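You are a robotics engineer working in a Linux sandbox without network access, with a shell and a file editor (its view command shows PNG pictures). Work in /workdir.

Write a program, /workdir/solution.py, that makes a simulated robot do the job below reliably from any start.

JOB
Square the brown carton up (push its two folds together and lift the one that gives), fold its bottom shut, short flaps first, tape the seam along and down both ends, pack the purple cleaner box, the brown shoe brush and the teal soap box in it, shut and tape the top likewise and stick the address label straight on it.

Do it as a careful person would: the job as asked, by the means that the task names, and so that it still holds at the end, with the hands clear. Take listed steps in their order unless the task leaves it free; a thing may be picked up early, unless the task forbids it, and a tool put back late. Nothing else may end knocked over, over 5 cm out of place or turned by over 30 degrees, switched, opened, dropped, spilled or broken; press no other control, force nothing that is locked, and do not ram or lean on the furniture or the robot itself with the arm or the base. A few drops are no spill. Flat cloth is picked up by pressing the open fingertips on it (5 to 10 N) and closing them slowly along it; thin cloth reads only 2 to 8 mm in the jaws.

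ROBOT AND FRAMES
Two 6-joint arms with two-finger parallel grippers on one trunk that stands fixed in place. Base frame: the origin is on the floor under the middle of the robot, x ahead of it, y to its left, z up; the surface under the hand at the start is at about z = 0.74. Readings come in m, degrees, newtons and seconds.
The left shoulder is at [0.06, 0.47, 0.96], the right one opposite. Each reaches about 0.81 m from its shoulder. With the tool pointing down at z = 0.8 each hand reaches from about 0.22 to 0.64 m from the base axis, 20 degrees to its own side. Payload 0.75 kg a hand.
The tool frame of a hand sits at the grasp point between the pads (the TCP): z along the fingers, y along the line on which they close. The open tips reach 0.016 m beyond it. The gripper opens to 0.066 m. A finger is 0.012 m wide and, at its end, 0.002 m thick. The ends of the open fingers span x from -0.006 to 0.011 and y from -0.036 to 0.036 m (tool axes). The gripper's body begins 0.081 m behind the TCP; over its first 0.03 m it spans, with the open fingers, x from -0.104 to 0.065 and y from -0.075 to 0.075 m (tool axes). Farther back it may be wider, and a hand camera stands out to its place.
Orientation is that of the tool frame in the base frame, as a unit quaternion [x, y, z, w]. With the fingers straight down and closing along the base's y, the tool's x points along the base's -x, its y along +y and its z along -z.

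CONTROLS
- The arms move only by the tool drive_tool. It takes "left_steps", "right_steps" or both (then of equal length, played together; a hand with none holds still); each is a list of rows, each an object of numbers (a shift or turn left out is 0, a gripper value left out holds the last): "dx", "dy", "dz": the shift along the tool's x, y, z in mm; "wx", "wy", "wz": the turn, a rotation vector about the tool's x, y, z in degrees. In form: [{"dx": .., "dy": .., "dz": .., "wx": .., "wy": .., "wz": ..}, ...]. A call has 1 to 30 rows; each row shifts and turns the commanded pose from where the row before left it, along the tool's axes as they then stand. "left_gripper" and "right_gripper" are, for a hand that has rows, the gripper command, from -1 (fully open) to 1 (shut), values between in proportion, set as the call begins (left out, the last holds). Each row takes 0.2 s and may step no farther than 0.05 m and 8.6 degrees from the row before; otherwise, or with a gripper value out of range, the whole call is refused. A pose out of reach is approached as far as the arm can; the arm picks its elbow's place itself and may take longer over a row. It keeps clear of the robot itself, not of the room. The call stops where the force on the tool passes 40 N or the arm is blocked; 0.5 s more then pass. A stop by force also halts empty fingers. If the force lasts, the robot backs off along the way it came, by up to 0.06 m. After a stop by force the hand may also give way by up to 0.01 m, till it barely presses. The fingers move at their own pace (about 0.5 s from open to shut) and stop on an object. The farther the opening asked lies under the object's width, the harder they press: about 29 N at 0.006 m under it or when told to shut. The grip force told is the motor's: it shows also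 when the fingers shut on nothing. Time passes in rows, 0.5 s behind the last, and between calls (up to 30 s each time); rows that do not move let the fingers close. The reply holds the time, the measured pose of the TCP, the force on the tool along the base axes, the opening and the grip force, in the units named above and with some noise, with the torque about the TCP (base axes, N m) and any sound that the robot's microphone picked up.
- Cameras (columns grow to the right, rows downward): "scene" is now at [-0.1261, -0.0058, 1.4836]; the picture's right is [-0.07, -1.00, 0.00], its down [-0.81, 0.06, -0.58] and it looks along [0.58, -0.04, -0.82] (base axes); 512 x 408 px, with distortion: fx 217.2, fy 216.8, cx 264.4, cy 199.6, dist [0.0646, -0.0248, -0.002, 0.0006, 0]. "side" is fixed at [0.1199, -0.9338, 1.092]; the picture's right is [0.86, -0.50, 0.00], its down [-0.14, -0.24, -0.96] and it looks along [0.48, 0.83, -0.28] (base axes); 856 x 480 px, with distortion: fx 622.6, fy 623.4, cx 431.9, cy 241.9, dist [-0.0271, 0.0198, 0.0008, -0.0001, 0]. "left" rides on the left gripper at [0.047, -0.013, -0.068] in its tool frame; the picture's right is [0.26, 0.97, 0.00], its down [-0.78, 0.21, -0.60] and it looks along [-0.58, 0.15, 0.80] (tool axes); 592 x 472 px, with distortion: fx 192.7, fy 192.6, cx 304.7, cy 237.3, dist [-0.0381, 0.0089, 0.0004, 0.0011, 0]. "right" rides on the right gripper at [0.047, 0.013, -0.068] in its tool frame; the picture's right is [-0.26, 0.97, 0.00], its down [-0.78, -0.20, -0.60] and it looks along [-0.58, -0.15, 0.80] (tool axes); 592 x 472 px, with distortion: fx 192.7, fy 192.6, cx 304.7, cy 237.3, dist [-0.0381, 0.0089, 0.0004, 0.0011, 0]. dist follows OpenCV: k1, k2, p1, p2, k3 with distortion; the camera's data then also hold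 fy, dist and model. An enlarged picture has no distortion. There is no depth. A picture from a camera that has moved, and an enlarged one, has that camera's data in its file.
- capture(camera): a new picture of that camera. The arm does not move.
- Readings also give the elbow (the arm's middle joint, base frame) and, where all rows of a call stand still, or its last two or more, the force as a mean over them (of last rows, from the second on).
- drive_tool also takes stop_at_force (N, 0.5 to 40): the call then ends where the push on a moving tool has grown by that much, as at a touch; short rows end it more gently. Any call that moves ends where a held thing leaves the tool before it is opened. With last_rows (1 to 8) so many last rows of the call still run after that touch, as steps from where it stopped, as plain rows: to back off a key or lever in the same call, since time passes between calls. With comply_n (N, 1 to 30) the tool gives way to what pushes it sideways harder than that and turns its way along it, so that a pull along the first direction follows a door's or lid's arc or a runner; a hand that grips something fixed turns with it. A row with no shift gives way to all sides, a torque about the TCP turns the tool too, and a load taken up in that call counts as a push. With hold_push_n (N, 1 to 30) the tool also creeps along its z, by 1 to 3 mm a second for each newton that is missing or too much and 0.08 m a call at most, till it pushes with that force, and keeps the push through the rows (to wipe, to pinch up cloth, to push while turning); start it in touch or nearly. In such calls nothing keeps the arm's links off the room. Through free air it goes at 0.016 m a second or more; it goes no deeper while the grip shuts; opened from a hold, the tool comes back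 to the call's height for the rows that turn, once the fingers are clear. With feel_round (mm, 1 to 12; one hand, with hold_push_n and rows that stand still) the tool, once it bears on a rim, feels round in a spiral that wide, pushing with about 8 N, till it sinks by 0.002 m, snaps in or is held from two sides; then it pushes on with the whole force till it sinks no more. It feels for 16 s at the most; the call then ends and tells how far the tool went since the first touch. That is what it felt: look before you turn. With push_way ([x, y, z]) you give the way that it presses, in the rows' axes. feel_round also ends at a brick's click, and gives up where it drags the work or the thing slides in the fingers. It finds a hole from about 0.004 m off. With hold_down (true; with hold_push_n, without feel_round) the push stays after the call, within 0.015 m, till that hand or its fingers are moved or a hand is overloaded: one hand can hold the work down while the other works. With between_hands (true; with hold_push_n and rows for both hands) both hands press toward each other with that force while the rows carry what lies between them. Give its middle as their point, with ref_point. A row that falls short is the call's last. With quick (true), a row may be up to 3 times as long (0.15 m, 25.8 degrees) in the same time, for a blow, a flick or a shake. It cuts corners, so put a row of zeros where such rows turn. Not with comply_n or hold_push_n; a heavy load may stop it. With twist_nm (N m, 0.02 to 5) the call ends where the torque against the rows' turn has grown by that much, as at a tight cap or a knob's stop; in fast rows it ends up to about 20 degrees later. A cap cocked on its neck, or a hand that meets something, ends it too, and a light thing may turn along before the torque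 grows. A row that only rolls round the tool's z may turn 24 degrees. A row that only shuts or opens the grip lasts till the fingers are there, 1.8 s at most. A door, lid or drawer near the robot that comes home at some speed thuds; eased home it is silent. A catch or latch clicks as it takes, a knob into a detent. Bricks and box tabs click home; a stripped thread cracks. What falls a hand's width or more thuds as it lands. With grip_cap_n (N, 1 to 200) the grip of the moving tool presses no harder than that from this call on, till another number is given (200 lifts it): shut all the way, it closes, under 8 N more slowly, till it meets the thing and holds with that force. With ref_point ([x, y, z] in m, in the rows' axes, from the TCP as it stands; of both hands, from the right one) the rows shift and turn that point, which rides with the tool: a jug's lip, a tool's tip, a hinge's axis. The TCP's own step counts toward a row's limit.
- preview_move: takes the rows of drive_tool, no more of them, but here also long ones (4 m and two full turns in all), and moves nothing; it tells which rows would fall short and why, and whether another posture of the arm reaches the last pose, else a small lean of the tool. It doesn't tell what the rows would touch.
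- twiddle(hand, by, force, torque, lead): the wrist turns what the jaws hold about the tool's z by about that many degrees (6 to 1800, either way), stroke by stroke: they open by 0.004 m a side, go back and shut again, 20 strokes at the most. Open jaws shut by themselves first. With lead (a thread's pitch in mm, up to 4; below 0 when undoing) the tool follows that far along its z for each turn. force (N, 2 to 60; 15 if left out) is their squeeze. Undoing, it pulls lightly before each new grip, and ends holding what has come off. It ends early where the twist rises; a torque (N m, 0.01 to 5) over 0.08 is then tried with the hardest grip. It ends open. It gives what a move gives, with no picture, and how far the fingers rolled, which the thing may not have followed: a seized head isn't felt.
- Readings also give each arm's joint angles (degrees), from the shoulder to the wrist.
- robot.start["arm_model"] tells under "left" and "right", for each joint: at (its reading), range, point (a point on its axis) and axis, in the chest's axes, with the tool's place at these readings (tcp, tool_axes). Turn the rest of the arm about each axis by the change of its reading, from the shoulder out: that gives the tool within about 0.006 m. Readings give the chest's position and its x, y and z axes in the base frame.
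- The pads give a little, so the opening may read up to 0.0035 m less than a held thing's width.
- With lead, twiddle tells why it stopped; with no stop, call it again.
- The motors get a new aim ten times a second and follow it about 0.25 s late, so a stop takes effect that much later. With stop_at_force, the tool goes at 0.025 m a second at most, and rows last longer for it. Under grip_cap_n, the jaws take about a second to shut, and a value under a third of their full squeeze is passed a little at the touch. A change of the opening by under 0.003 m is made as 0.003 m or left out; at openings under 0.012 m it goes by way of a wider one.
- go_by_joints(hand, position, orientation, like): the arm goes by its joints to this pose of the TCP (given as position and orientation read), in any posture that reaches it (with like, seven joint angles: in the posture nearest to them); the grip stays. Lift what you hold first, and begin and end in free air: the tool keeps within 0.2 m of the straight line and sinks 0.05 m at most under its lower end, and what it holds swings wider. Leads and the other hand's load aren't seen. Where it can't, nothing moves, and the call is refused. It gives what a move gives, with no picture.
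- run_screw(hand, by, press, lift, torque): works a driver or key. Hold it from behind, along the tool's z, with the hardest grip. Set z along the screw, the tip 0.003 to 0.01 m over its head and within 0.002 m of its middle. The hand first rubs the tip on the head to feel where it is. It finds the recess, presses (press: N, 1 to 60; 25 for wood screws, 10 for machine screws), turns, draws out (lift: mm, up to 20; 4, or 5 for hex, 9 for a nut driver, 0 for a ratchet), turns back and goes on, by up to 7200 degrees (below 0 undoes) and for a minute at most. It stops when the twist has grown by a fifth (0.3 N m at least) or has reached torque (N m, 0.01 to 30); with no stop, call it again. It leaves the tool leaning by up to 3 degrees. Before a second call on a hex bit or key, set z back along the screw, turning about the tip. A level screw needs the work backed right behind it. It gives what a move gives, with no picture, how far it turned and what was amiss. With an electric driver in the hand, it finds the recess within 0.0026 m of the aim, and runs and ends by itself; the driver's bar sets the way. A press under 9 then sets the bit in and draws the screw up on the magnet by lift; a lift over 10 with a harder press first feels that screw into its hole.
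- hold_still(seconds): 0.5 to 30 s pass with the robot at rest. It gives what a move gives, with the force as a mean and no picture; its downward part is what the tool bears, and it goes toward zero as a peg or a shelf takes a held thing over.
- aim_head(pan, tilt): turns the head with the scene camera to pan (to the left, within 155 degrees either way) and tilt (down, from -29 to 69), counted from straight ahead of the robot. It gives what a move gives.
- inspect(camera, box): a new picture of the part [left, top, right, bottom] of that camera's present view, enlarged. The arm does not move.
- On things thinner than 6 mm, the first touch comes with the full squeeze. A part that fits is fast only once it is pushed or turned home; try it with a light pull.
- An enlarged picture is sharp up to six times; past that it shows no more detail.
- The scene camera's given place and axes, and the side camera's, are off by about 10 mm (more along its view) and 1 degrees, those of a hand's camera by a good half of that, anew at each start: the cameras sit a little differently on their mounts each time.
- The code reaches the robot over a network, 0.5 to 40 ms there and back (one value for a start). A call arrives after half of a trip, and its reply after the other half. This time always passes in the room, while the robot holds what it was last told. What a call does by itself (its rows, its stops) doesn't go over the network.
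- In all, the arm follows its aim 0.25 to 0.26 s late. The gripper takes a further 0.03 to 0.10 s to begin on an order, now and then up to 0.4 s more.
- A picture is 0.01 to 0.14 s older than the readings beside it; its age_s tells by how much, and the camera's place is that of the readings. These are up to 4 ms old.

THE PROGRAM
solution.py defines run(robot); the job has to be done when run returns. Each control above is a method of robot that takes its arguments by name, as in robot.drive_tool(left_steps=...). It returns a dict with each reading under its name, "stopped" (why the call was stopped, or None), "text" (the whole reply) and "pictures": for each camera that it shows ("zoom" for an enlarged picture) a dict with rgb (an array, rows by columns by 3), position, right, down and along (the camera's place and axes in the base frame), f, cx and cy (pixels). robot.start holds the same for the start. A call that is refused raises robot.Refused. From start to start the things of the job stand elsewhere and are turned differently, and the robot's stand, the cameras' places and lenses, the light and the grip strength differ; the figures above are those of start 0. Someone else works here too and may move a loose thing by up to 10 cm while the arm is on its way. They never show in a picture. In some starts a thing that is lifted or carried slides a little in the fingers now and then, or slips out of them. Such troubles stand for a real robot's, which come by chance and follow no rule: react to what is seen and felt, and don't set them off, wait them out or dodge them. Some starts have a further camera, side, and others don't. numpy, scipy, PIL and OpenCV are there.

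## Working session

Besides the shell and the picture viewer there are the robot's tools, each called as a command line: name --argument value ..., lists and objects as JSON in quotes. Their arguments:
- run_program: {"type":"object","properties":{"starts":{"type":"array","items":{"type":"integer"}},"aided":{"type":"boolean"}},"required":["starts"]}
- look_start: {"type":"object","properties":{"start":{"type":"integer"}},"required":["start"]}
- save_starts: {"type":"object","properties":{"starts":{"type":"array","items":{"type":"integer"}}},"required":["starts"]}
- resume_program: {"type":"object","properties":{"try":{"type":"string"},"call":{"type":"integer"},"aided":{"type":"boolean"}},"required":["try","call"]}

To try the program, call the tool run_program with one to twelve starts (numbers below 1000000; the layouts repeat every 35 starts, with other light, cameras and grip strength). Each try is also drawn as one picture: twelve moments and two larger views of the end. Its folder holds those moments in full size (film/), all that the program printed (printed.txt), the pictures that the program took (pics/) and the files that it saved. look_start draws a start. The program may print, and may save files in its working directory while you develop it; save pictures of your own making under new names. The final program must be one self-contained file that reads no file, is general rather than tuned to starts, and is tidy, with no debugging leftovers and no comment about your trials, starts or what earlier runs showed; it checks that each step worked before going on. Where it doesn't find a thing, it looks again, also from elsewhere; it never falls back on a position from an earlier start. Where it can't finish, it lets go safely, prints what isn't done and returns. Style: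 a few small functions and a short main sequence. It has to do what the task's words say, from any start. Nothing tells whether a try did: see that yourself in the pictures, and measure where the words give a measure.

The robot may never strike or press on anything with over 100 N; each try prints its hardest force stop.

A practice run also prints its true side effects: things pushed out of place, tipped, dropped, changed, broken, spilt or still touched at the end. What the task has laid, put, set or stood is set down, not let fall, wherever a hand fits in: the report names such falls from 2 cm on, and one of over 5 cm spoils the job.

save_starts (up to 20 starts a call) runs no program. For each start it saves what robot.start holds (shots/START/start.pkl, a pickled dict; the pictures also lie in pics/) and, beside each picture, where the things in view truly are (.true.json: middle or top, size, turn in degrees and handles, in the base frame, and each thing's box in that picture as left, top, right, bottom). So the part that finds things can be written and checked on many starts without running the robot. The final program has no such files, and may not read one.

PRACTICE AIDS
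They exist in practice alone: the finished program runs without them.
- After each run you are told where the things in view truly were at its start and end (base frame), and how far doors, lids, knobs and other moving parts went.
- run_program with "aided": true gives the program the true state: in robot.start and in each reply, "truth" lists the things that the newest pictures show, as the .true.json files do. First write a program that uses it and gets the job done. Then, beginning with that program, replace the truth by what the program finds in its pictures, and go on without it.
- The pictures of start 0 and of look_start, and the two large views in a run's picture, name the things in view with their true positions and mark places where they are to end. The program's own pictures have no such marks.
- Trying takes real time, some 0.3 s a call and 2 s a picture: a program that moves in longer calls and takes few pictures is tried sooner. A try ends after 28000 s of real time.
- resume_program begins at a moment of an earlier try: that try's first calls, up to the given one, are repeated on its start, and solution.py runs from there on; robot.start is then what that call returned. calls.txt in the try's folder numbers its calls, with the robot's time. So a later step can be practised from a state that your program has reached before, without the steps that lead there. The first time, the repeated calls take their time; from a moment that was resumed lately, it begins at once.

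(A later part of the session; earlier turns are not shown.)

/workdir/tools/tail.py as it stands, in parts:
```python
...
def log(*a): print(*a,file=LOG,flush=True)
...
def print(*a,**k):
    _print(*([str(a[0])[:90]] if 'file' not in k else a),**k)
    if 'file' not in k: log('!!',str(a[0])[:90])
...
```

```bash
cd /workdir; cat src/m_main.py src/g_job.py
```

```text
# ------------------------------------------------------------------ the job

TRIES = 6


def tried(job, move):
    """Whether a move on the way out of trouble succeeded."""
    try:
        move()
    except (Failed, job.robot.Refused) as trouble:
        print(f"While letting go: {trouble}")
        return False
    return True


def let_go(job):
    """Sets down what the hands hold, and takes them out of the way."""
    rig = job.rig
    for _ in range(TRIES):
        if not job.put_back or not rig.holds() or tried(job, job.put_back):
            break
    job.put_back = None
    for move in (lambda: rig.grip({h: min(rig.width(h) + .03, OPEN) * (rig.width(h) > .002) for h in SIDE}),
                 lambda: rig.move(backed(rig.poses(), .04), step=.02),
                 lambda: rig.move(at_least(rig.poses(), 1.03)),
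                 lambda: rig.jump(LEFT, READY[LEFT]), lambda: rig.jump(RIGHT, READY[RIGHT])):
        tried(job, move)


def attempt(job, step, *arguments):
    """Does a step, with a few more tries if it fails."""
    for _ in range(TRIES):
        try:
            return step(job, *arguments)
        except (Failed, job.robot.Refused) as trouble:
            print(f"{step.__name__}: {trouble}")
            let_go(job)
    raise GaveUp


def seal_bottom(job):
    seal(job, shut_long_flaps)


def seal_top(job):
    seal(job, shut_top)


STEPS = [("look the table over", survey), ("clear the work place", clear_table),
         ("square the carton up", square_up), ("stand it on its top flaps", stand_up),
         ("fold the short bottom flaps", crease_bottom), ("turn it to the gun", turn_to_work),
         ("shut and tape the bottom", seal_bottom), ("turn it over", turn_over), ("open the top", open_top),
         *((f"pack the {name}", pack, name) for name in PACKING),
         ("fold the short top flaps", crease_top), ("shut and tape the top", seal_top),
         ("take the label", take_label), ("stick it on", lay_label), ("press it down", press_label)]


def run(robot):
    job = Job(robot)
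    for number, (_, step, *arguments) in enumerate(STEPS):
        try:
            attempt(job, step, *arguments)
        except GaveUp:
            print("Not done: " + "; ".join(name for name, *_ in STEPS[number:]))
            return
    let_go(job)


# ------------------------------------------------------------------ the table and what stands on it

STRIP = ("far end", "seam", "near end")


class Job:
    """The robot, and what is known of the things."""

    def __init__(self, robot):
        self.robot, self.rig = robot, Rig(robot)
        self.eyes = Eyes(self.rig)
        self.edge = self.label = self.gun = self.gun_place = self.carton = None
        self.goods = {}                     # those that still lie on the table
        self.lifted = None                  # the name of the last one that was taken for packing
        self.bare = set(STRIP)              # what is still to be taped on the upper side
        self.passes = 0                     # how often the gun has gone over that side
        self.roller_error = 0.0             # how much lower the gun's roller is than the arm makes out
        self.put_back = None                # how to be rid of what the hands hold

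    def find_carton(self, guess=None):
        self.carton = self.eyes.find(guess or self.carton)
        return self.carton

    def approach(self, thing, hover, **how):
        """Brings the hands to hover(thing) and returns the thing as seen then; follows it if it was moved."""
        for _ in range(4):
            self.rig.swing(hover(thing), **how)
            before, thing = thing, self.eyes.find(thing)
            if thing.is_at(before, .012, 8):
                return thing
        raise Failed(f"the {thing.name} does not stay put")

    def obstacles(self, but):
        """Points on everything on the table but this thing."""
        carton = self.carton.flat() if isinstance(self.carton, Sleeve) else self.carton
        things = [thing for thing in (carton, *self.goods.values()) if thing.name != but.name]
        return np.vstack([self.eyes.clutter + UP * .04, self.label.with_feeder(), *(t.points() for t in things)])


def front_edge(view):
    """The x at which the table begins: there the mat begins, and is brighter than its own front face."""
    xs = np.arange(.17, .42, .003)
    grid = cuboid(xs, np.arange(-.44, .06, .02), (TABLE,))
    on_mat, light = (view.sample(image, grid).reshape(len(xs), -1) for image in (view.kind == MAT, view.light))
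    first = xs[np.argmax(on_mat.mean(1) > .3)]
    level = np.percentile(light, 25, axis=1)
    return xs[2:-2][np.argmax((level[4:] - level[:-4]) * (np.abs(xs[2:-2] - first - .005) < .018))]


def clutter_in(view, edge):
    """Points over those parts of the left side of the table that are not bare."""
    covered = cv2.morphologyEx(1 - np.isin(view.kind, (MAT, PALE)).astype(np.uint8), cv2.MORPH_OPEN, disc(3))
    grid = cuboid(np.arange(edge + .02, .66, .01), np.arange(.2, .8, .01), (TABLE,))
    return grid[(view.sample(covered, grid) > 0) & np.isin(view.sample(view.kind, grid), (TEAL, DARK, TAPE, RED))]


def find_gun(job):
    job.gun = job.eyes.find(searched(job.eyes.look(vec(.45, -.33, TABLE), .44), Gun(.45, -.4, 0), .33))
    return job.gun


def survey(job):
    rig, eyes = job.rig, job.eyes
    calibrate_mount(eyes, RIGHT)
    for hand in SIDE:
        rig.jump(hand, REST[hand])
    rig.grip(dict.fromkeys(SIDE, OPEN))
    calibrate_mount(eyes, RIGHT)
    calibrate(rig, eyes)
    rig.swing(REST)
    left, middle, right = (eyes.look(vec(.45, y, TABLE), .44) for y in (.45, .1, -.33))
    job.edge = front_edge(right)
    job.label = eyes.find(searched(middle, Label(.57, .1, 0), .25))
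    job.goods = {good.name: eyes.find(searched(middle, good, .3)) for good in (CLEANER, BRUSH, SOAP)}
    eyes.clutter = np.array([point for point in clutter_in(left, job.edge)
                             if job.goods[SOAP.name].distance(point[None]) > .04]).reshape(-1, 3)
    job.gun_place = find_gun(job)
    job.find_carton(searched(right, Sleeve(.45, -.15, -90), .3))


def squaring_spot(job):
    """Where the flat carton lies well for both hands, clear of the gun."""
    gun = job.gun.points()
    for y in np.arange(-.11, .1, .01):
        spot = Sleeve(job.edge + .105, y, -90)
        hand = at_fold(spot, RIGHT, 35, .28, -.005)
        if spot.flat().distance(gun) > .025 and hand_clearance(hand, OPEN, gun) > .015:
            break
    return spot


def lacking_room(box):
    """How far the carton has to go along its seam for the gun to fit between it and the robot's platform."""
    return 0 if box.legs else max(0, .2335 - (box.x - .195) / cos(box.yaw))


def work_spot(job, legs):
    """Where the carton stands on its top flaps or on its bottom: in reach of both hands, clear of the feeder."""
    obstacles = np.vstack([job.obstacles(job.carton), (job.gun or job.gun_place).points()])
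    held = gun_in_tool(40, 0, 0, 0, .006)
    held = held[0] + held[1] @ ROLLER, held[1]

    def margin(box):
        turning = spit(box, box.middle - TABLE, 0, .08) if legs else spit(box, .054, 180, .08)
        left = [turning[LEFT], spit(box, .195, 90, .066)[LEFT], folding(box, 100)[LEFT]]
        left += [on_long_flaps(box)[LEFT]] if legs else [packing_pose(box, good) for good in (CLEANER, SOAP)]
        right = [rolling(box, held, .126, -.02, 0, -4, 0), rolling(box, held, -.14, .02, 0, 68, 0)]
        gun_lane = Thing(*box.at(.135)[:2], box.yaw, (.1, .08, 0))
        at_last = box.moved(heading(box.yaw)[0] * lacking_room(box))
        left += [folding(at_last, 100)[LEFT]]
        return min(.025, *(spare_reach(LEFT, pose) for pose in left), *(spare_reach(RIGHT, pose) for pose in right),
                   *(hand_clearance(pose, OPEN, obstacles) for pose in turning.values()),
                   box.distance(obstacles) - .005, at_last.distance(obstacles), legs + gun_lane.distance(obstacles),
                   legs + hand_clearance(label_pinch(job.label), .03, at_last.points()))

    yaws = np.arange(-12, np.interp(job.edge, (.23, .33), (-25, -34)), -4)
    spots = [Box(max(job.edge + .108, .355), y, yaw, legs=legs) for y in np.arange(-.11, .02, .02) for yaw in yaws]
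    return max(spots, key=lambda box: margin(box) - abs(box.yaw + 20) * 2e-4 - abs(box.y + .05 + .03 * legs) * .02)
```

```bash
cd /workdir; for s in 2046 2049 2059 2052 2040 2060 33; do echo "-- $s"; grep -E 'take_gun:(6|7|9|10|11) |gun cap' runs/101_start$s/log.txt | sed -n '1,8p' | cut -c1-120; done; sed -n '150,160p' runs/101_start2052/log.txt | cut -c1-160; grep -n 'GUN_GRIP\|^ROLLER\|GUN_HEIGHT' src/d_things.py src/a_base.py | head
```

```text
-- 2046
 197  290.3 take_gun:6           d4  R[ 2  1 -1] w55 F14 
 198  291.0 take_gun:6           d1  R[2 1 0] w55 F13 
 199  291.7 take_gun:6           d1  R[1 1 0] w55 F10 
 200  295.1 take_gun:7           d3  R[-3  0  0] w23 F3 
 201  297.0 take_gun:9           d7  R[-6  2 -7] w23 F15 
 202  298.1 take_gun:10          d3  R[-4  1 -5] w22 F15 
 203  299.6 take_gun:11          d5  R[-4  0 -7] w22 F12 
     gun cap4 sag52 skew-4 roller[0.133 0.019 0.143] [-9  0  6]
-- 2049
 178  275.7 take_gun:6           d4  R[ 1  1 -1] w55 F6 
 179  280.8 take_gun:7           d3  R[ 2  0 -1] w22 F8 
 180  283.3 take_gun:9           d7  R[ 0  0 -3] w22 F14 
 181  284.4 take_gun:10          d3  R[ 0  1 -3] w22 F14 
 182  286.0 take_gun:11          d5  R[-1  0 -5] w22 F13 
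     gun cap4 sag45 skew-1 roller[0.143 0.03  0.121] [-7  4  4]
     gun cap5 sag45 skew-1 roller[0.143 0.029 0.123] [-4  6  5]
     gun cap6 sag45 skew-1 roller[0.144 0.029 0.122] [-3  4  6]
-- 2059
 226  323.6 take_gun:6           d4  R[-1  1  2] w54 F4 
 227  324.3 take_gun:6           d1  R[ 0  0 -1] w54 F9 
 228  327.0 take_gun:7           d3  R[ 0 -1 -2] w23 F6 
 229  328.9 take_gun:9           d7  R[ 0  1 -3] w22 F13 
 230  330.0 take_gun:10          d3  R[ 1  0 -1] w22 F14 
 231  331.5 take_gun:11          d5  R[ 2 -1 -3] w22 F11 
     gun cap4 sag56 skew-3 roller[0.131 0.027 0.133] [ 1 -1 19]
     gun cap5 sag53 skew-1 roller[0.139 0.034 0.131] [-16  -9   9]
-- 2052
 180  277.0 take_gun:6           d4  R[-2  1  4] w55 F11 
 181  277.7 take_gun:6           d1  R[-1  1  3] w55 F20 
 182  278.4 take_gun:6           d1  R[1 0 3] w55 F24 
 183  284.3 take_gun:7           d3  R[3 2 3] w43 F19 
 209  327.0 take_gun:6           d4  R[ 1 -2  3] w54 F8 
 210  327.7 take_gun:6           d1  R[ 1 -2  3] w54 F16 
 211  328.4 take_gun:6           d1  R[ 2 -2  3] w53 F18 
 212  334.4 take_gun:7           d3  R[3 2 3] w40 F13 
-- 2040
 195  289.9 take_gun:6           d4  R[0 2 2] w55 F7 
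 196  290.7 take_gun:6           d1  R[-3  2 -1] w55 F13 
 197  291.4 take_gun:6           d1  R[-1  0 -1] w55 F9 
 198  294.7 take_gun:7           d3  R[-1 -2 -1] w23 F9 
 199  296.7 take_gun:9           d7  R[-2 -1 -3] w22 F15 
 200  297.8 take_gun:10          d3  R[-1 -1 -2] w22 F16 
 201  299.4 take_gun:11          d5  R[-3 -3 -4] w22 F13 
     gun cap4 sag51 skew0 roller[0.13  0.035 0.143] [-2  2  4]
-- 2060
 203  297.0 take_gun:6           d4  R[2 0 1] w55 F6 
 204  297.7 take_gun:6           d1  R[ 0  1 -2] w55 F7 
 205  300.9 take_gun:7           d3  R[-1  1 -3] w22 F4 
 206  302.8 take_gun:9           d7  R[-4  1 -5] w22 F14 
 207  303.9 take_gun:10          d3  R[-3  1 -5] w22 F10 
 208  305.4 take_gun:11          d5  R[-4  0 -5] w22 F12 
     gun cap4 sag51 skew-4 roller[0.135 0.02  0.14 ] [-13  -5   4]
     gun cap5 sag50 skew-1 roller[0.136 0.03  0.146] [-8 -2  5]
-- 33
 198  287.8 take_gun:6           d4  R[ 2 -1  0] w54 F5 
 199  290.8 take_gun:7           d3  R[ 1  0 -2] w23 F7 
 200  293.2 take_gun:9           d7  R[-2  1 -2] w22 F13 
 201  294.3 take_gun:10          d3  R[-2  1 -2] w22 F12 
 202  295.8 take_gun:11          d5  R[-2 -1 -3] w22 F12 
     gun cap4 sag44 skew0 roller[0.145 0.031 0.128] [-7  1 -2]
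     gun cap5 sag32 skew3 roller[0.166 0.036 0.117] [  8   6 -10]
     gun cap6 sag32 skew4 roller[0.169 0.04  0.115] [ 5  2 -6]
 168  254.7 hold_shut:5          d3  L[ 6 -4 18] w66 F22 R[ 6  3 16] w66 F19 
 169  260.2 hold_shut:8          h0  
 170  262.5 hold_down:5          d7  L[  4 -22  41] w66 F3 stopped in row 7 (left hand):  at 40 N
 171  264.8 hold_down:5          d9  L[  5 -16  41] w66 F26 
 172  266.5 hold_shut:10         d6  R[0 0 6] w66 F11 
     find pic48 hold_shut:11 carton (0.365 -0.069 -22) right57 err[ 7 -1  0] | c[ 0.359 -0.068  0.861] yaw-22.9 uz-0.00 vz-1.00 th89 bb91 bt10 fb53 lb96 rb98 0.
 174  272.1 take_gun:3           d23 R[-2  0 -1] w55 F17 
     find pic49 take_gun:3 tape gun (0.538 -0.634 4) err[12 -1] -1 z0.769 tilt0 0.1s
 176  273.1 take_gun:4           d2  R[-1 -1  1] w55 F6 
 177  274.3 take_gun:5           d3  R[2 0 1] w55 F5 
 178  275.0 take_gun:5           d1  R[-1  1 -4] w55 F17 
src/d_things.py:138:GUN_HEIGHT = .029                           # of its middle plane, as it lies on its side
src/d_things.py:139:ROLLER = vec(.1415, -.0505, 0)              # gun axes: x to the nose, y to the roll's side, z out of the roll
src/d_things.py:140:GUN_GRIP = vec(-.044, -.0176, -.005)
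src/d_things.py:155:        return [self.place(part + UP * GUN_HEIGHT) for part in (HANDLE, ROLL)]
src/d_things.py:159:        return self.place(np.vstack([handle, ROLL, NOSE]) + UP * GUN_HEIGHT)
```

```bash
cd /workdir; sed -n '52,60p;70,90p' runs/101_start2046/log.txt | cut -c1-170; echo; grep -B9 -A1 '!!.*jaws' runs/101_start2059/log.txt | cut -c1-170; grep -c 'jaws did not' runs/100_start*/log.txt runs/09[5-9]_start*/log.txt | grep -v ':0'; sed -n '1,200p' src/h_goods.py | grep -n -A22 'def take_good'
```

```text
  75   91.7 carry_to:2           d13 L[-2 -3  0] w39 F21 
  76   93.5 set_down:2           d6  L[-1  0  0] w39 F6 
  77   95.4 set_down:4           d7  L[-1  0 -1] w39 F6 
  78   96.7 set_down:8           d3  L[-2  1 -2] w57 F6 
  79   98.8 set_down:9           d8  L[-3  3  0] w57 F8 
     find pic32 park:1 soap box (0.400 0.008 -98) err[2 1] -0 z0.754 tilt0 0.1s
  81  102.7 take_good:8          d16 L[-2  1  1] w63 F29 
     find pic33 take_good:8 soap box (0.399 0.008 -99) err[1 1] -1 z0.754 tilt0 0.1s
  83  104.0 take_good:13         d3  L[ 0 -1 -1] w63 F8 
  92  116.1 tried:3              g0  R[ -2 191 -47] w66 F10 
     find pic34 park:1 soap box (0.354 0.013 85) err[10  1] 2 z0.762 tilt90 0.6s
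  94  120.1 take_good:8          d14 L[-1  1 -2] w63 F21 
     find pic35 take_good:8 soap box (0.354 0.013 -95) err[10  1] 2 z0.762 tilt90 0.6s
  96  121.6 take_good:8          d2  L[ 0  0 -1] w63 F19 
     find pic36 take_good:8 soap box (0.354 0.013 -95) err[10  1] 2 z0.762 tilt90 0.6s
  98  123.3 take_good:13         d3  L[-1  0 -1] w63 F7 
  99  124.7 take_good:14         d4  L[-1  1 -1] w63 F5 
 100  126.0 take_good:15         d3  L[-2  0 -2] w27 F7 
 101  127.9 take_good:17         d7  L[-3  1 -1] w27 F8 
 102  129.5 carry_to:1           d2  L[ 0  0 -2] w27 F29 
 103  133.2 carry_to:2           d16 L[-1 -3 -2] w27 F10 
 104  134.9 set_down:2           d6  L[-2  0  0] w27 F6 
 105  136.8 set_down:4           d7  L[-1  1 -2] w27 F7 
 106  138.1 set_down:8           d3  L[-1  1 -2] w45 F7 
 107  140.2 set_down:9           d8  L[-3  1 -2] w45 F10 
== 2 square_up after call 107 t=140.2 real 145
     find pic37 square_up:3 carton (0.438 -0.194 -90) err[-1  1 -4] | c[ 0.438 -0.27   0.746] yaw-90.0 uz-0.00 vz0.00 th2  0.2s
     find pic38 slide_flat:4 carton (0.436 -0.193 -92) err[-4  2  0] | c[ 0.438 -0.27   0.746] yaw-90.0 uz-0.00 vz0.00 th2  0.2s
 110  142.8 slide_flat:8         d8  R[-2 -1 -2] w66 F13 
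     find pic39 slide_flat:8 carton (0.437 -0.193 -92) err[-3  2  0] | c[ 0.438 -0.27   0.746] yaw-90.0 uz0.00 vz0.00 th2  0.2s

  68   83.5 take_good:8          d15 L[-4  1  0] w63 F21 
     find pic31 take_good:8 soap box (0.439 0.075 -84) err[-9 -1] -1 z0.754 tilt0 0.5s
  70   85.1 take_good:13         d3  L[-3  1 -1] w63 F7 
  71   85.8 take_good:13         d1  L[-2  3 -5] w63 F21 
  72   86.7 take_good:13         d1  L[ 1 -1  0] w63 F6 
  73   88.0 take_good:14         d4  L[ 2 -2  3] w63 F5 
  74   88.7 take_good:14         d1  L[ 0  0 -3] w63 F8 
  75   89.4 take_good:14         d1  L[-3  3 -3] w63 F8 
  76   90.9 take_good:15         d3  L[-3  2 -3] w0 F7 
!! park: the jaws did not close on the thing
  77   92.0 tried:3              d3  L[-3  2 -3] w0 F8 R[0 0 1] w66 F2 
runs/100_start2052/log.txt:1
runs/095_start6/log.txt:1
runs/096_start24/log.txt:1
runs/096_start31/log.txt:1
runs/097_start2010/log.txt:1
runs/097_start33/log.txt:1
45:def take_good(job, good, choose):
46-    """Picks a thing up with the grasp that choose(thing) gives; returns the thing as it lay, and the hold."""
47-    rig = job.rig
48-
49-    def hover(thing):
50-        _, end, hold = choose(thing)
51-        return raised({LEFT: holding(end, *hold)}, .11)
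52-
53-    job.goods[good.name] = job.approach(good, hover, jaws={LEFT: opening_for(good)})
54-    clearance, good, hold = choose(job.goods[good.name])
55-    if clearance < -.004:
56-        raise Failed(f"there is no room for the hand round the {good.name}")
57-    grasp = {LEFT: holding(good, *hold)}
58-    rig.swing(raised(grasp, .045), settle=True)
59-    rig.move(grasp, step=.015, settle=True)
60-    rig.take([LEFT], good.size[1] * .55, good.size[1] + .006)
61-    job.put_back = lambda: carry_to(job, good, grasp, OVER_FLAPS + .015)
62-    rig.move(raised(grasp, .04), raised(grasp, CARRY), step=.03)
63-    return good, hold
64-
65-
66-def set_down(job, good, place, slack=.018):
67-    rig = job.rig
```

```bash
cd /workdir; for s in 2046 2049 2059 2040 2060 33; do echo "-- $s"; grep -E '^D near|bare' runs/101_start$s/log.txt | cut -c1-200 | sed 's/  */ /g'; done; grep -A3 'take_gun:6' runs/100_start2052/log.txt | head -12 | cut -c1-100
```

```text
-- 2046
 bare pic54 tack .............
 bare pic57 tack ....#########
D near h-31 sag36 a0 e3 w22 1st TRUE[-127, 10, -33] y3 l84 d13 TRUE[-127, 8, -32] y2 l84 R > TRUE[-126, 8, -32] y2 l84 R
D near h-44 sag35 a0 e3 w22 1st TRUE[-127, 19, -41] y2 l85 d21 TRUE[-125, 16, -42] y-2 l85 > TRUE[-124, 21, -56] y-2 l83 R
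D near h-16 sag35 a0 e3 w22 1st TRUE[-125, 7, -14] y-3 l84 d17 TRUE[-126, 7, -17] y-3 l83 R > TRUE[-126, 7, -15] y-2 l81 R
 bare piccap20 far ###
 341 465.4 find_bare:3 d24 R[ 0 -1 -1] w66 F11 
 bare pic84 seam #################
 bare pic85 near ###
-- 2049
 bare pic51 tack .............
 bare pic54 tack ....#########
D near h-31 sag34 a0 e3 w22 d9 TRUE[-126, 13, -28] y2 l84 R > TRUE[-126, 13, -28] y2 l84 R
D near h-44 sag32 a0 e3 w22 1st TRUE[-127, 19, -42] y2 l84 d17 TRUE[-125, 18, -42] y-1 l84 > TRUE[-124, 23, -51] y-2 l84 R
D near h-16 sag29 a0 e3 w22 1st TRUE[-125, 16, -12] y-0 l85 d21 TRUE[-125, 14, -13] y-1 l84 > TRUE[-127, 12, -15] y-1 l81 
D near h-16 sag27 a-5 e3 w22 1st TRUE[-126, 10, -12] y4 l84 d21 TRUE[-126, 9, -13] y1 l84 > TRUE[-126, 6, -20] y-1 l84 
 bare piccap21 far ##.
 332 467.2 find_bare:3 d24 R[-1 0 2] w66 F12 
 bare pic85 seam #################
 bare pic86 near ###
 bare pic91 tack #############
 bare piccap30 far ###
 427 614.4 find_bare:3 d24 R[ 0 3 -1] w66 F11 
 bare pic99 seam #################
 bare pic100 near ###
-- 2059
 bare pic57 tack .............
 bare pic60 tack .....########
D near h-31 sag36 a0 e8 w22 d9 TRUE[-127, -6, -21] y-3 l83 R > TRUE[-126, -5, -21] y-3 l83 R
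D near h-44 sag32 a0 e8 w22 d9 TRUE[-125, 6, -22] y-0 l87 R > TRUE[-125, 9, -34] y-2 l86 R
D near h-16 sag28 a0 e8 w22 1st TRUE[-120, 15, 5] y2 l86 d17 TRUE[-110, 23, 10] y4 l85 > TRUE[-106, 16, 13] y3 l86 
D near h-16 sag31 a-5 e8 w22 1st TRUE[-121, -1, 8] y2 l87 d21 TRUE[-111, 0, 12] y2 l87 > TRUE[-109, 0, 12] y2 l88 
D near h-16 sag31 a5 e8 w22 1st TRUE[-116, 14, 10] y3 l86 d21 TRUE[-101, 13, 11] y2 l87 > TRUE[-101, 13, 11] y2 l87 
 bare piccap22 far ##.
 400 523.1 find_bare:3 d24 R[-1 1 0] w66 F8 
 bare pic95 seam #################
 bare pic96 near ##.
 bare pic101 tack #############
D near h-31 sag40 a0 e8 w19 d9 TRUE[-126, 3, -14] y-2 l85 R > TRUE[-126, 3, -14] y-2 l85 R
D near h-44 sag37 a0 e8 w19 1st TRUE[-153, 4, -27] y-1 l85 d17 TRUE[-145, 3, -27] y-1 l85 > TRUE[-143, 11, -40] y-1 l85 
D near h-44 sag77 a-5 e8 w19 1st TRUE[-151, -58, -15] y-37 l53 d21 TRUE[-140, -59, -17] y-37 l53 > TRUE[-138, -58, -10] y-37 l53 
D near h-44 sag40 a5 e8 w19 1st TRUE[-147, -21, -26] y-0 l85 d21 TRUE[-134, -22, -26] y-0 l85 > TRUE[-134, -22, -26] y-0 l85 
D near h-16 sag38 a0 e8 w19 1st TRUE[-166, -5, -2] y2 l84 d21 TRUE[-154, -7, -5] y1 l84 > TRUE[-153, -7, 7] y1 l84 
D near h-16 sag38 a-5 e8 w19 1st TRUE[-149, -7, 2] y1 l85 d21 TRUE[-137, -3, 3] y2 l85 > TRUE[-137, -4, -3] y1 l86 
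D near h-16 sag39 a5 e8 w19 1st TRUE[-149, 2, 1] y0 l85 d21 TRUE[-137, 2, -2] y0 l85 > TRUE[-137, 2, 0] y0 l85 
 bare piccap42 far ###
 649 792.1 find_bare:3 d24 R[2 2 3] w66 F10 
 bare pic147 seam #################
 bare pic148 near ##.
-- 2040
 bare pic53 tack .............
 bare pic56 tack ......#######
D near h-31 sag43 a0 e8 w22 d9 TRUE[-126, 13, -27] y1 l84 R > TRUE[-126, 13, -27] y1 l84 R
D near h-44 sag42 a0 e8 w22 1st TRUE[-126, 12, -35] y1 l85 d17 TRUE[-125, 12, -37] y-2 l84 > TRUE[-124, 20, -50] y-2 l84 R
D near h-16 sag41 a0 e8 w22 d9 TRUE[-126, 11, -13] y-2 l84 R > TRUE[-123, 11, 1] y-2 l85 R
 bare piccap20 far ###
 340 471.1 find_bare:3 d24 R[ 4 -1 5] w66 F12 
 bare pic81 seam #################
 bare pic82 near ###
-- 2060
 bare pic53 tack .............
 bare pic56 tack ....#########
D near h-31 sag52 a0 e5 w23 d9 TRUE[-126, -8, -31] y-1 l82 R > TRUE[-126, -8, -33] y-1 l81 R
D near h-44 sag48 a0 e5 w24 1st TRUE[-126, 6, -33] y0 l84 d17 TRUE[-126, 2, -40] y-1 l82 > TRUE[-126, 9, -54] y-1 l81 R
D near h-16 sag43 a0 e5 w24 d9 TRUE[-126, -2, -10] y-1 l84 R > TRUE[-118, -7, 6] y-3 l85 R
 bare piccap21 far ###
 360 484.9 find_bare:3 d23 R[-1 4 0] w66 F13 
 bare pic83 seam #################
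 bare pic84 near ###
-- 33
 bare pic54 tack .............
 bare pic57 tack .....########
D near h-31 sag35 a0 e-7 w20 d9 TRUE[-127, 15, -29] y4 l85 R > TRUE[-126, 13, -29] y3 l86 R
D near h-44 sag36 a0 e-7 w20 1st TRUE[-127, 19, -43] y3 l85 d17 TRUE[-126, 17, -42] y2 l86 > TRUE[-126, 18, -50] y1 l85 R
D near h-16 sag36 a0 e-7 w19 d9 TRUE[-126, 7, -8] y2 l88 R > TRUE[-120, 4, 5] y1 l89 R
 bare piccap22 far ###
 366 486.8 find_bare:3 d24 R[2 0 1] w66 F10 
 bare pic86 seam #################
 bare pic87 near ###
 182  275.4 take_gun:6           d3  R[ 2 -2  2] w22 F17 
 183  278.1 take_gun:8           d11 R[ -3  -2 -10] w22 F12 
     find pic50 seal:9 carton (0.372 -0.072 -21) right57 0.2s
     gun cap4 sag1 skew-1 roller[ 0.183  0.028 -0.004] 
--
 444  677.6 take_gun:6           d3  R[3 0 3] w22 F20 
 445  680.4 take_gun:8           d11 R[  1   5 -13] w22 F12 
     find pic99 seal:9 carton (0.361 -0.065 -18) right54 0.2s
     gun cap25 sag1 skew-2 roller[ 0.185  0.026 -0.004] 
--
 631  918.0 take_gun:6           d3  R[ 3 -3  2] w22 F15 
 632  920.7 take_gun:8           d11 R[  1  -3 -13] w22 F13 
```

```bash
cd /workdir; cat > /tmp/tab.py <<'E'
import glob,re,collections
rows=[]
for f in sorted(glob.glob('runs/09[4-9]_start*/log.txt')+glob.glob('runs/10*_start*/log.txt')):
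    ph=None;e=None;first=True;far=None
    for l in open(f):
        if l.startswith('=='):
            ph='B' if 'seal_bottom' in l else 'T' if 'seal_top' in l else None; first=True;e=None
        if not ph or not first: continue
        m=re.match(r'D far.* e(-?\d+)',l)
        if m and e is None: e=int(m[1])
        m=re.search(r'bare \S+ far (\S+)',l)
        if m: far=m[1]
        m=re.search(r'bare \S+ near (\S+)',l)
        if m and e is not None: rows.append((ph,e,far,m[1],f[5:8])); first=False
for ph in 'BT':
    print(ph,' '.join(f"{e}:{a}|{b}" for p,e,a,b,r in sorted(rows) if p==ph))
E
python /tmp/tab.py
```

```text
B -7:###|### 3:###|### 3:##.|### 5:###|### 8:###|### 8:##.|##.
T 
```

```bash
cd /workdir; grep -h '^D far' runs/100_start2046/log.txt | head -3; grep -h '^D far' runs/101_start2049/log.txt runs/101_start2059/log.txt | head -14;  for f in runs/09[6-9]_start*/log.txt runs/100_start*/log.txt; do grep -E 'bare \S+ (far|near)|^== (6|13)' $f | awk '/^==/{printf " %s:",$2;next}{printf "%s%s ",substr($3,1,1),$4}'; echo; done | cut -c1-110 | head -60
```

```text
D far h-31 sag9 d28 w22.6 R > w22.6 R
D far h-44 sag10 d28 w22.6 R > w22.6 R
D far h-16 sag12 d28 w22.6 R > w22.6 R
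D far h-31 sag38 a0 e3 w22 d28 R > R
D far h-44 sag40 a0 e3 w22 d0 R > R
D far h-16 sag40 a0 e3 w22 d28 R > RR
D far h-31 sag46 a0 e3 w22 d28 R > R
D far h-44 sag45 a0 e3 w22 d28 R > R
D far h-16 sag41 a0 e3 w22 d28 R > R
D far h-31 sag42 a0 e8 w22 d47 R > R
D far h-44 sag42 a0 e8 w22 d28 R > R
D far h-16 sag42 a0 e8 w22 d28 R > R
D far h-31 sag42 a0 e8 w19 d55  > 
D far h-31 sag33 a-5 e8 w19 d38 R > R
D far h-44 sag32 a0 e8 w19 d47  > R
D far h-16 sag33 a0 e8 w19 d55  > 
D far h-16 sag33 a-5 e8 w19 d55  > 
 6:f### n###  13:f### n.## f### n### 
 6:f### n###  13:
 6:
 6:f### n### f### n###  13:f### n### 
 6:f### n###  13:f### n### 
 6:f### n###  13:
 6:f### n###  13:
 6:f### n###  13:f### n### 
 6:f### n##. f### n##.  13:
 6:f##. n### f##. n###  13:f### n### 
 6:f### n###  13:f### n### 
 6:f### n###  13:f### n### 
 6:f### n###  13:f### n### 
 6:f##. n### f##. n###  13:f### n### 
 13:f### n### 
 6:f### n###  13:f### n### 
 6:f### n###  13:f### n### 
 6:f### n###  13:f### n### 
 6:f### n###  13:f### n### 
 6:f### n###  13:f### n### 
 6:f### n.## f### n.## f### n.## 
 6:f### n... f### n.## f### n###  13:f### n### 
 6:f### n###  13:
 6:f### n###  13:f### n### 
 6:f### n#.. f### n#.. f##. n##.  13:
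 6:f### n###  13:f### n### 
 6:f### n###  13:f### n### 
```

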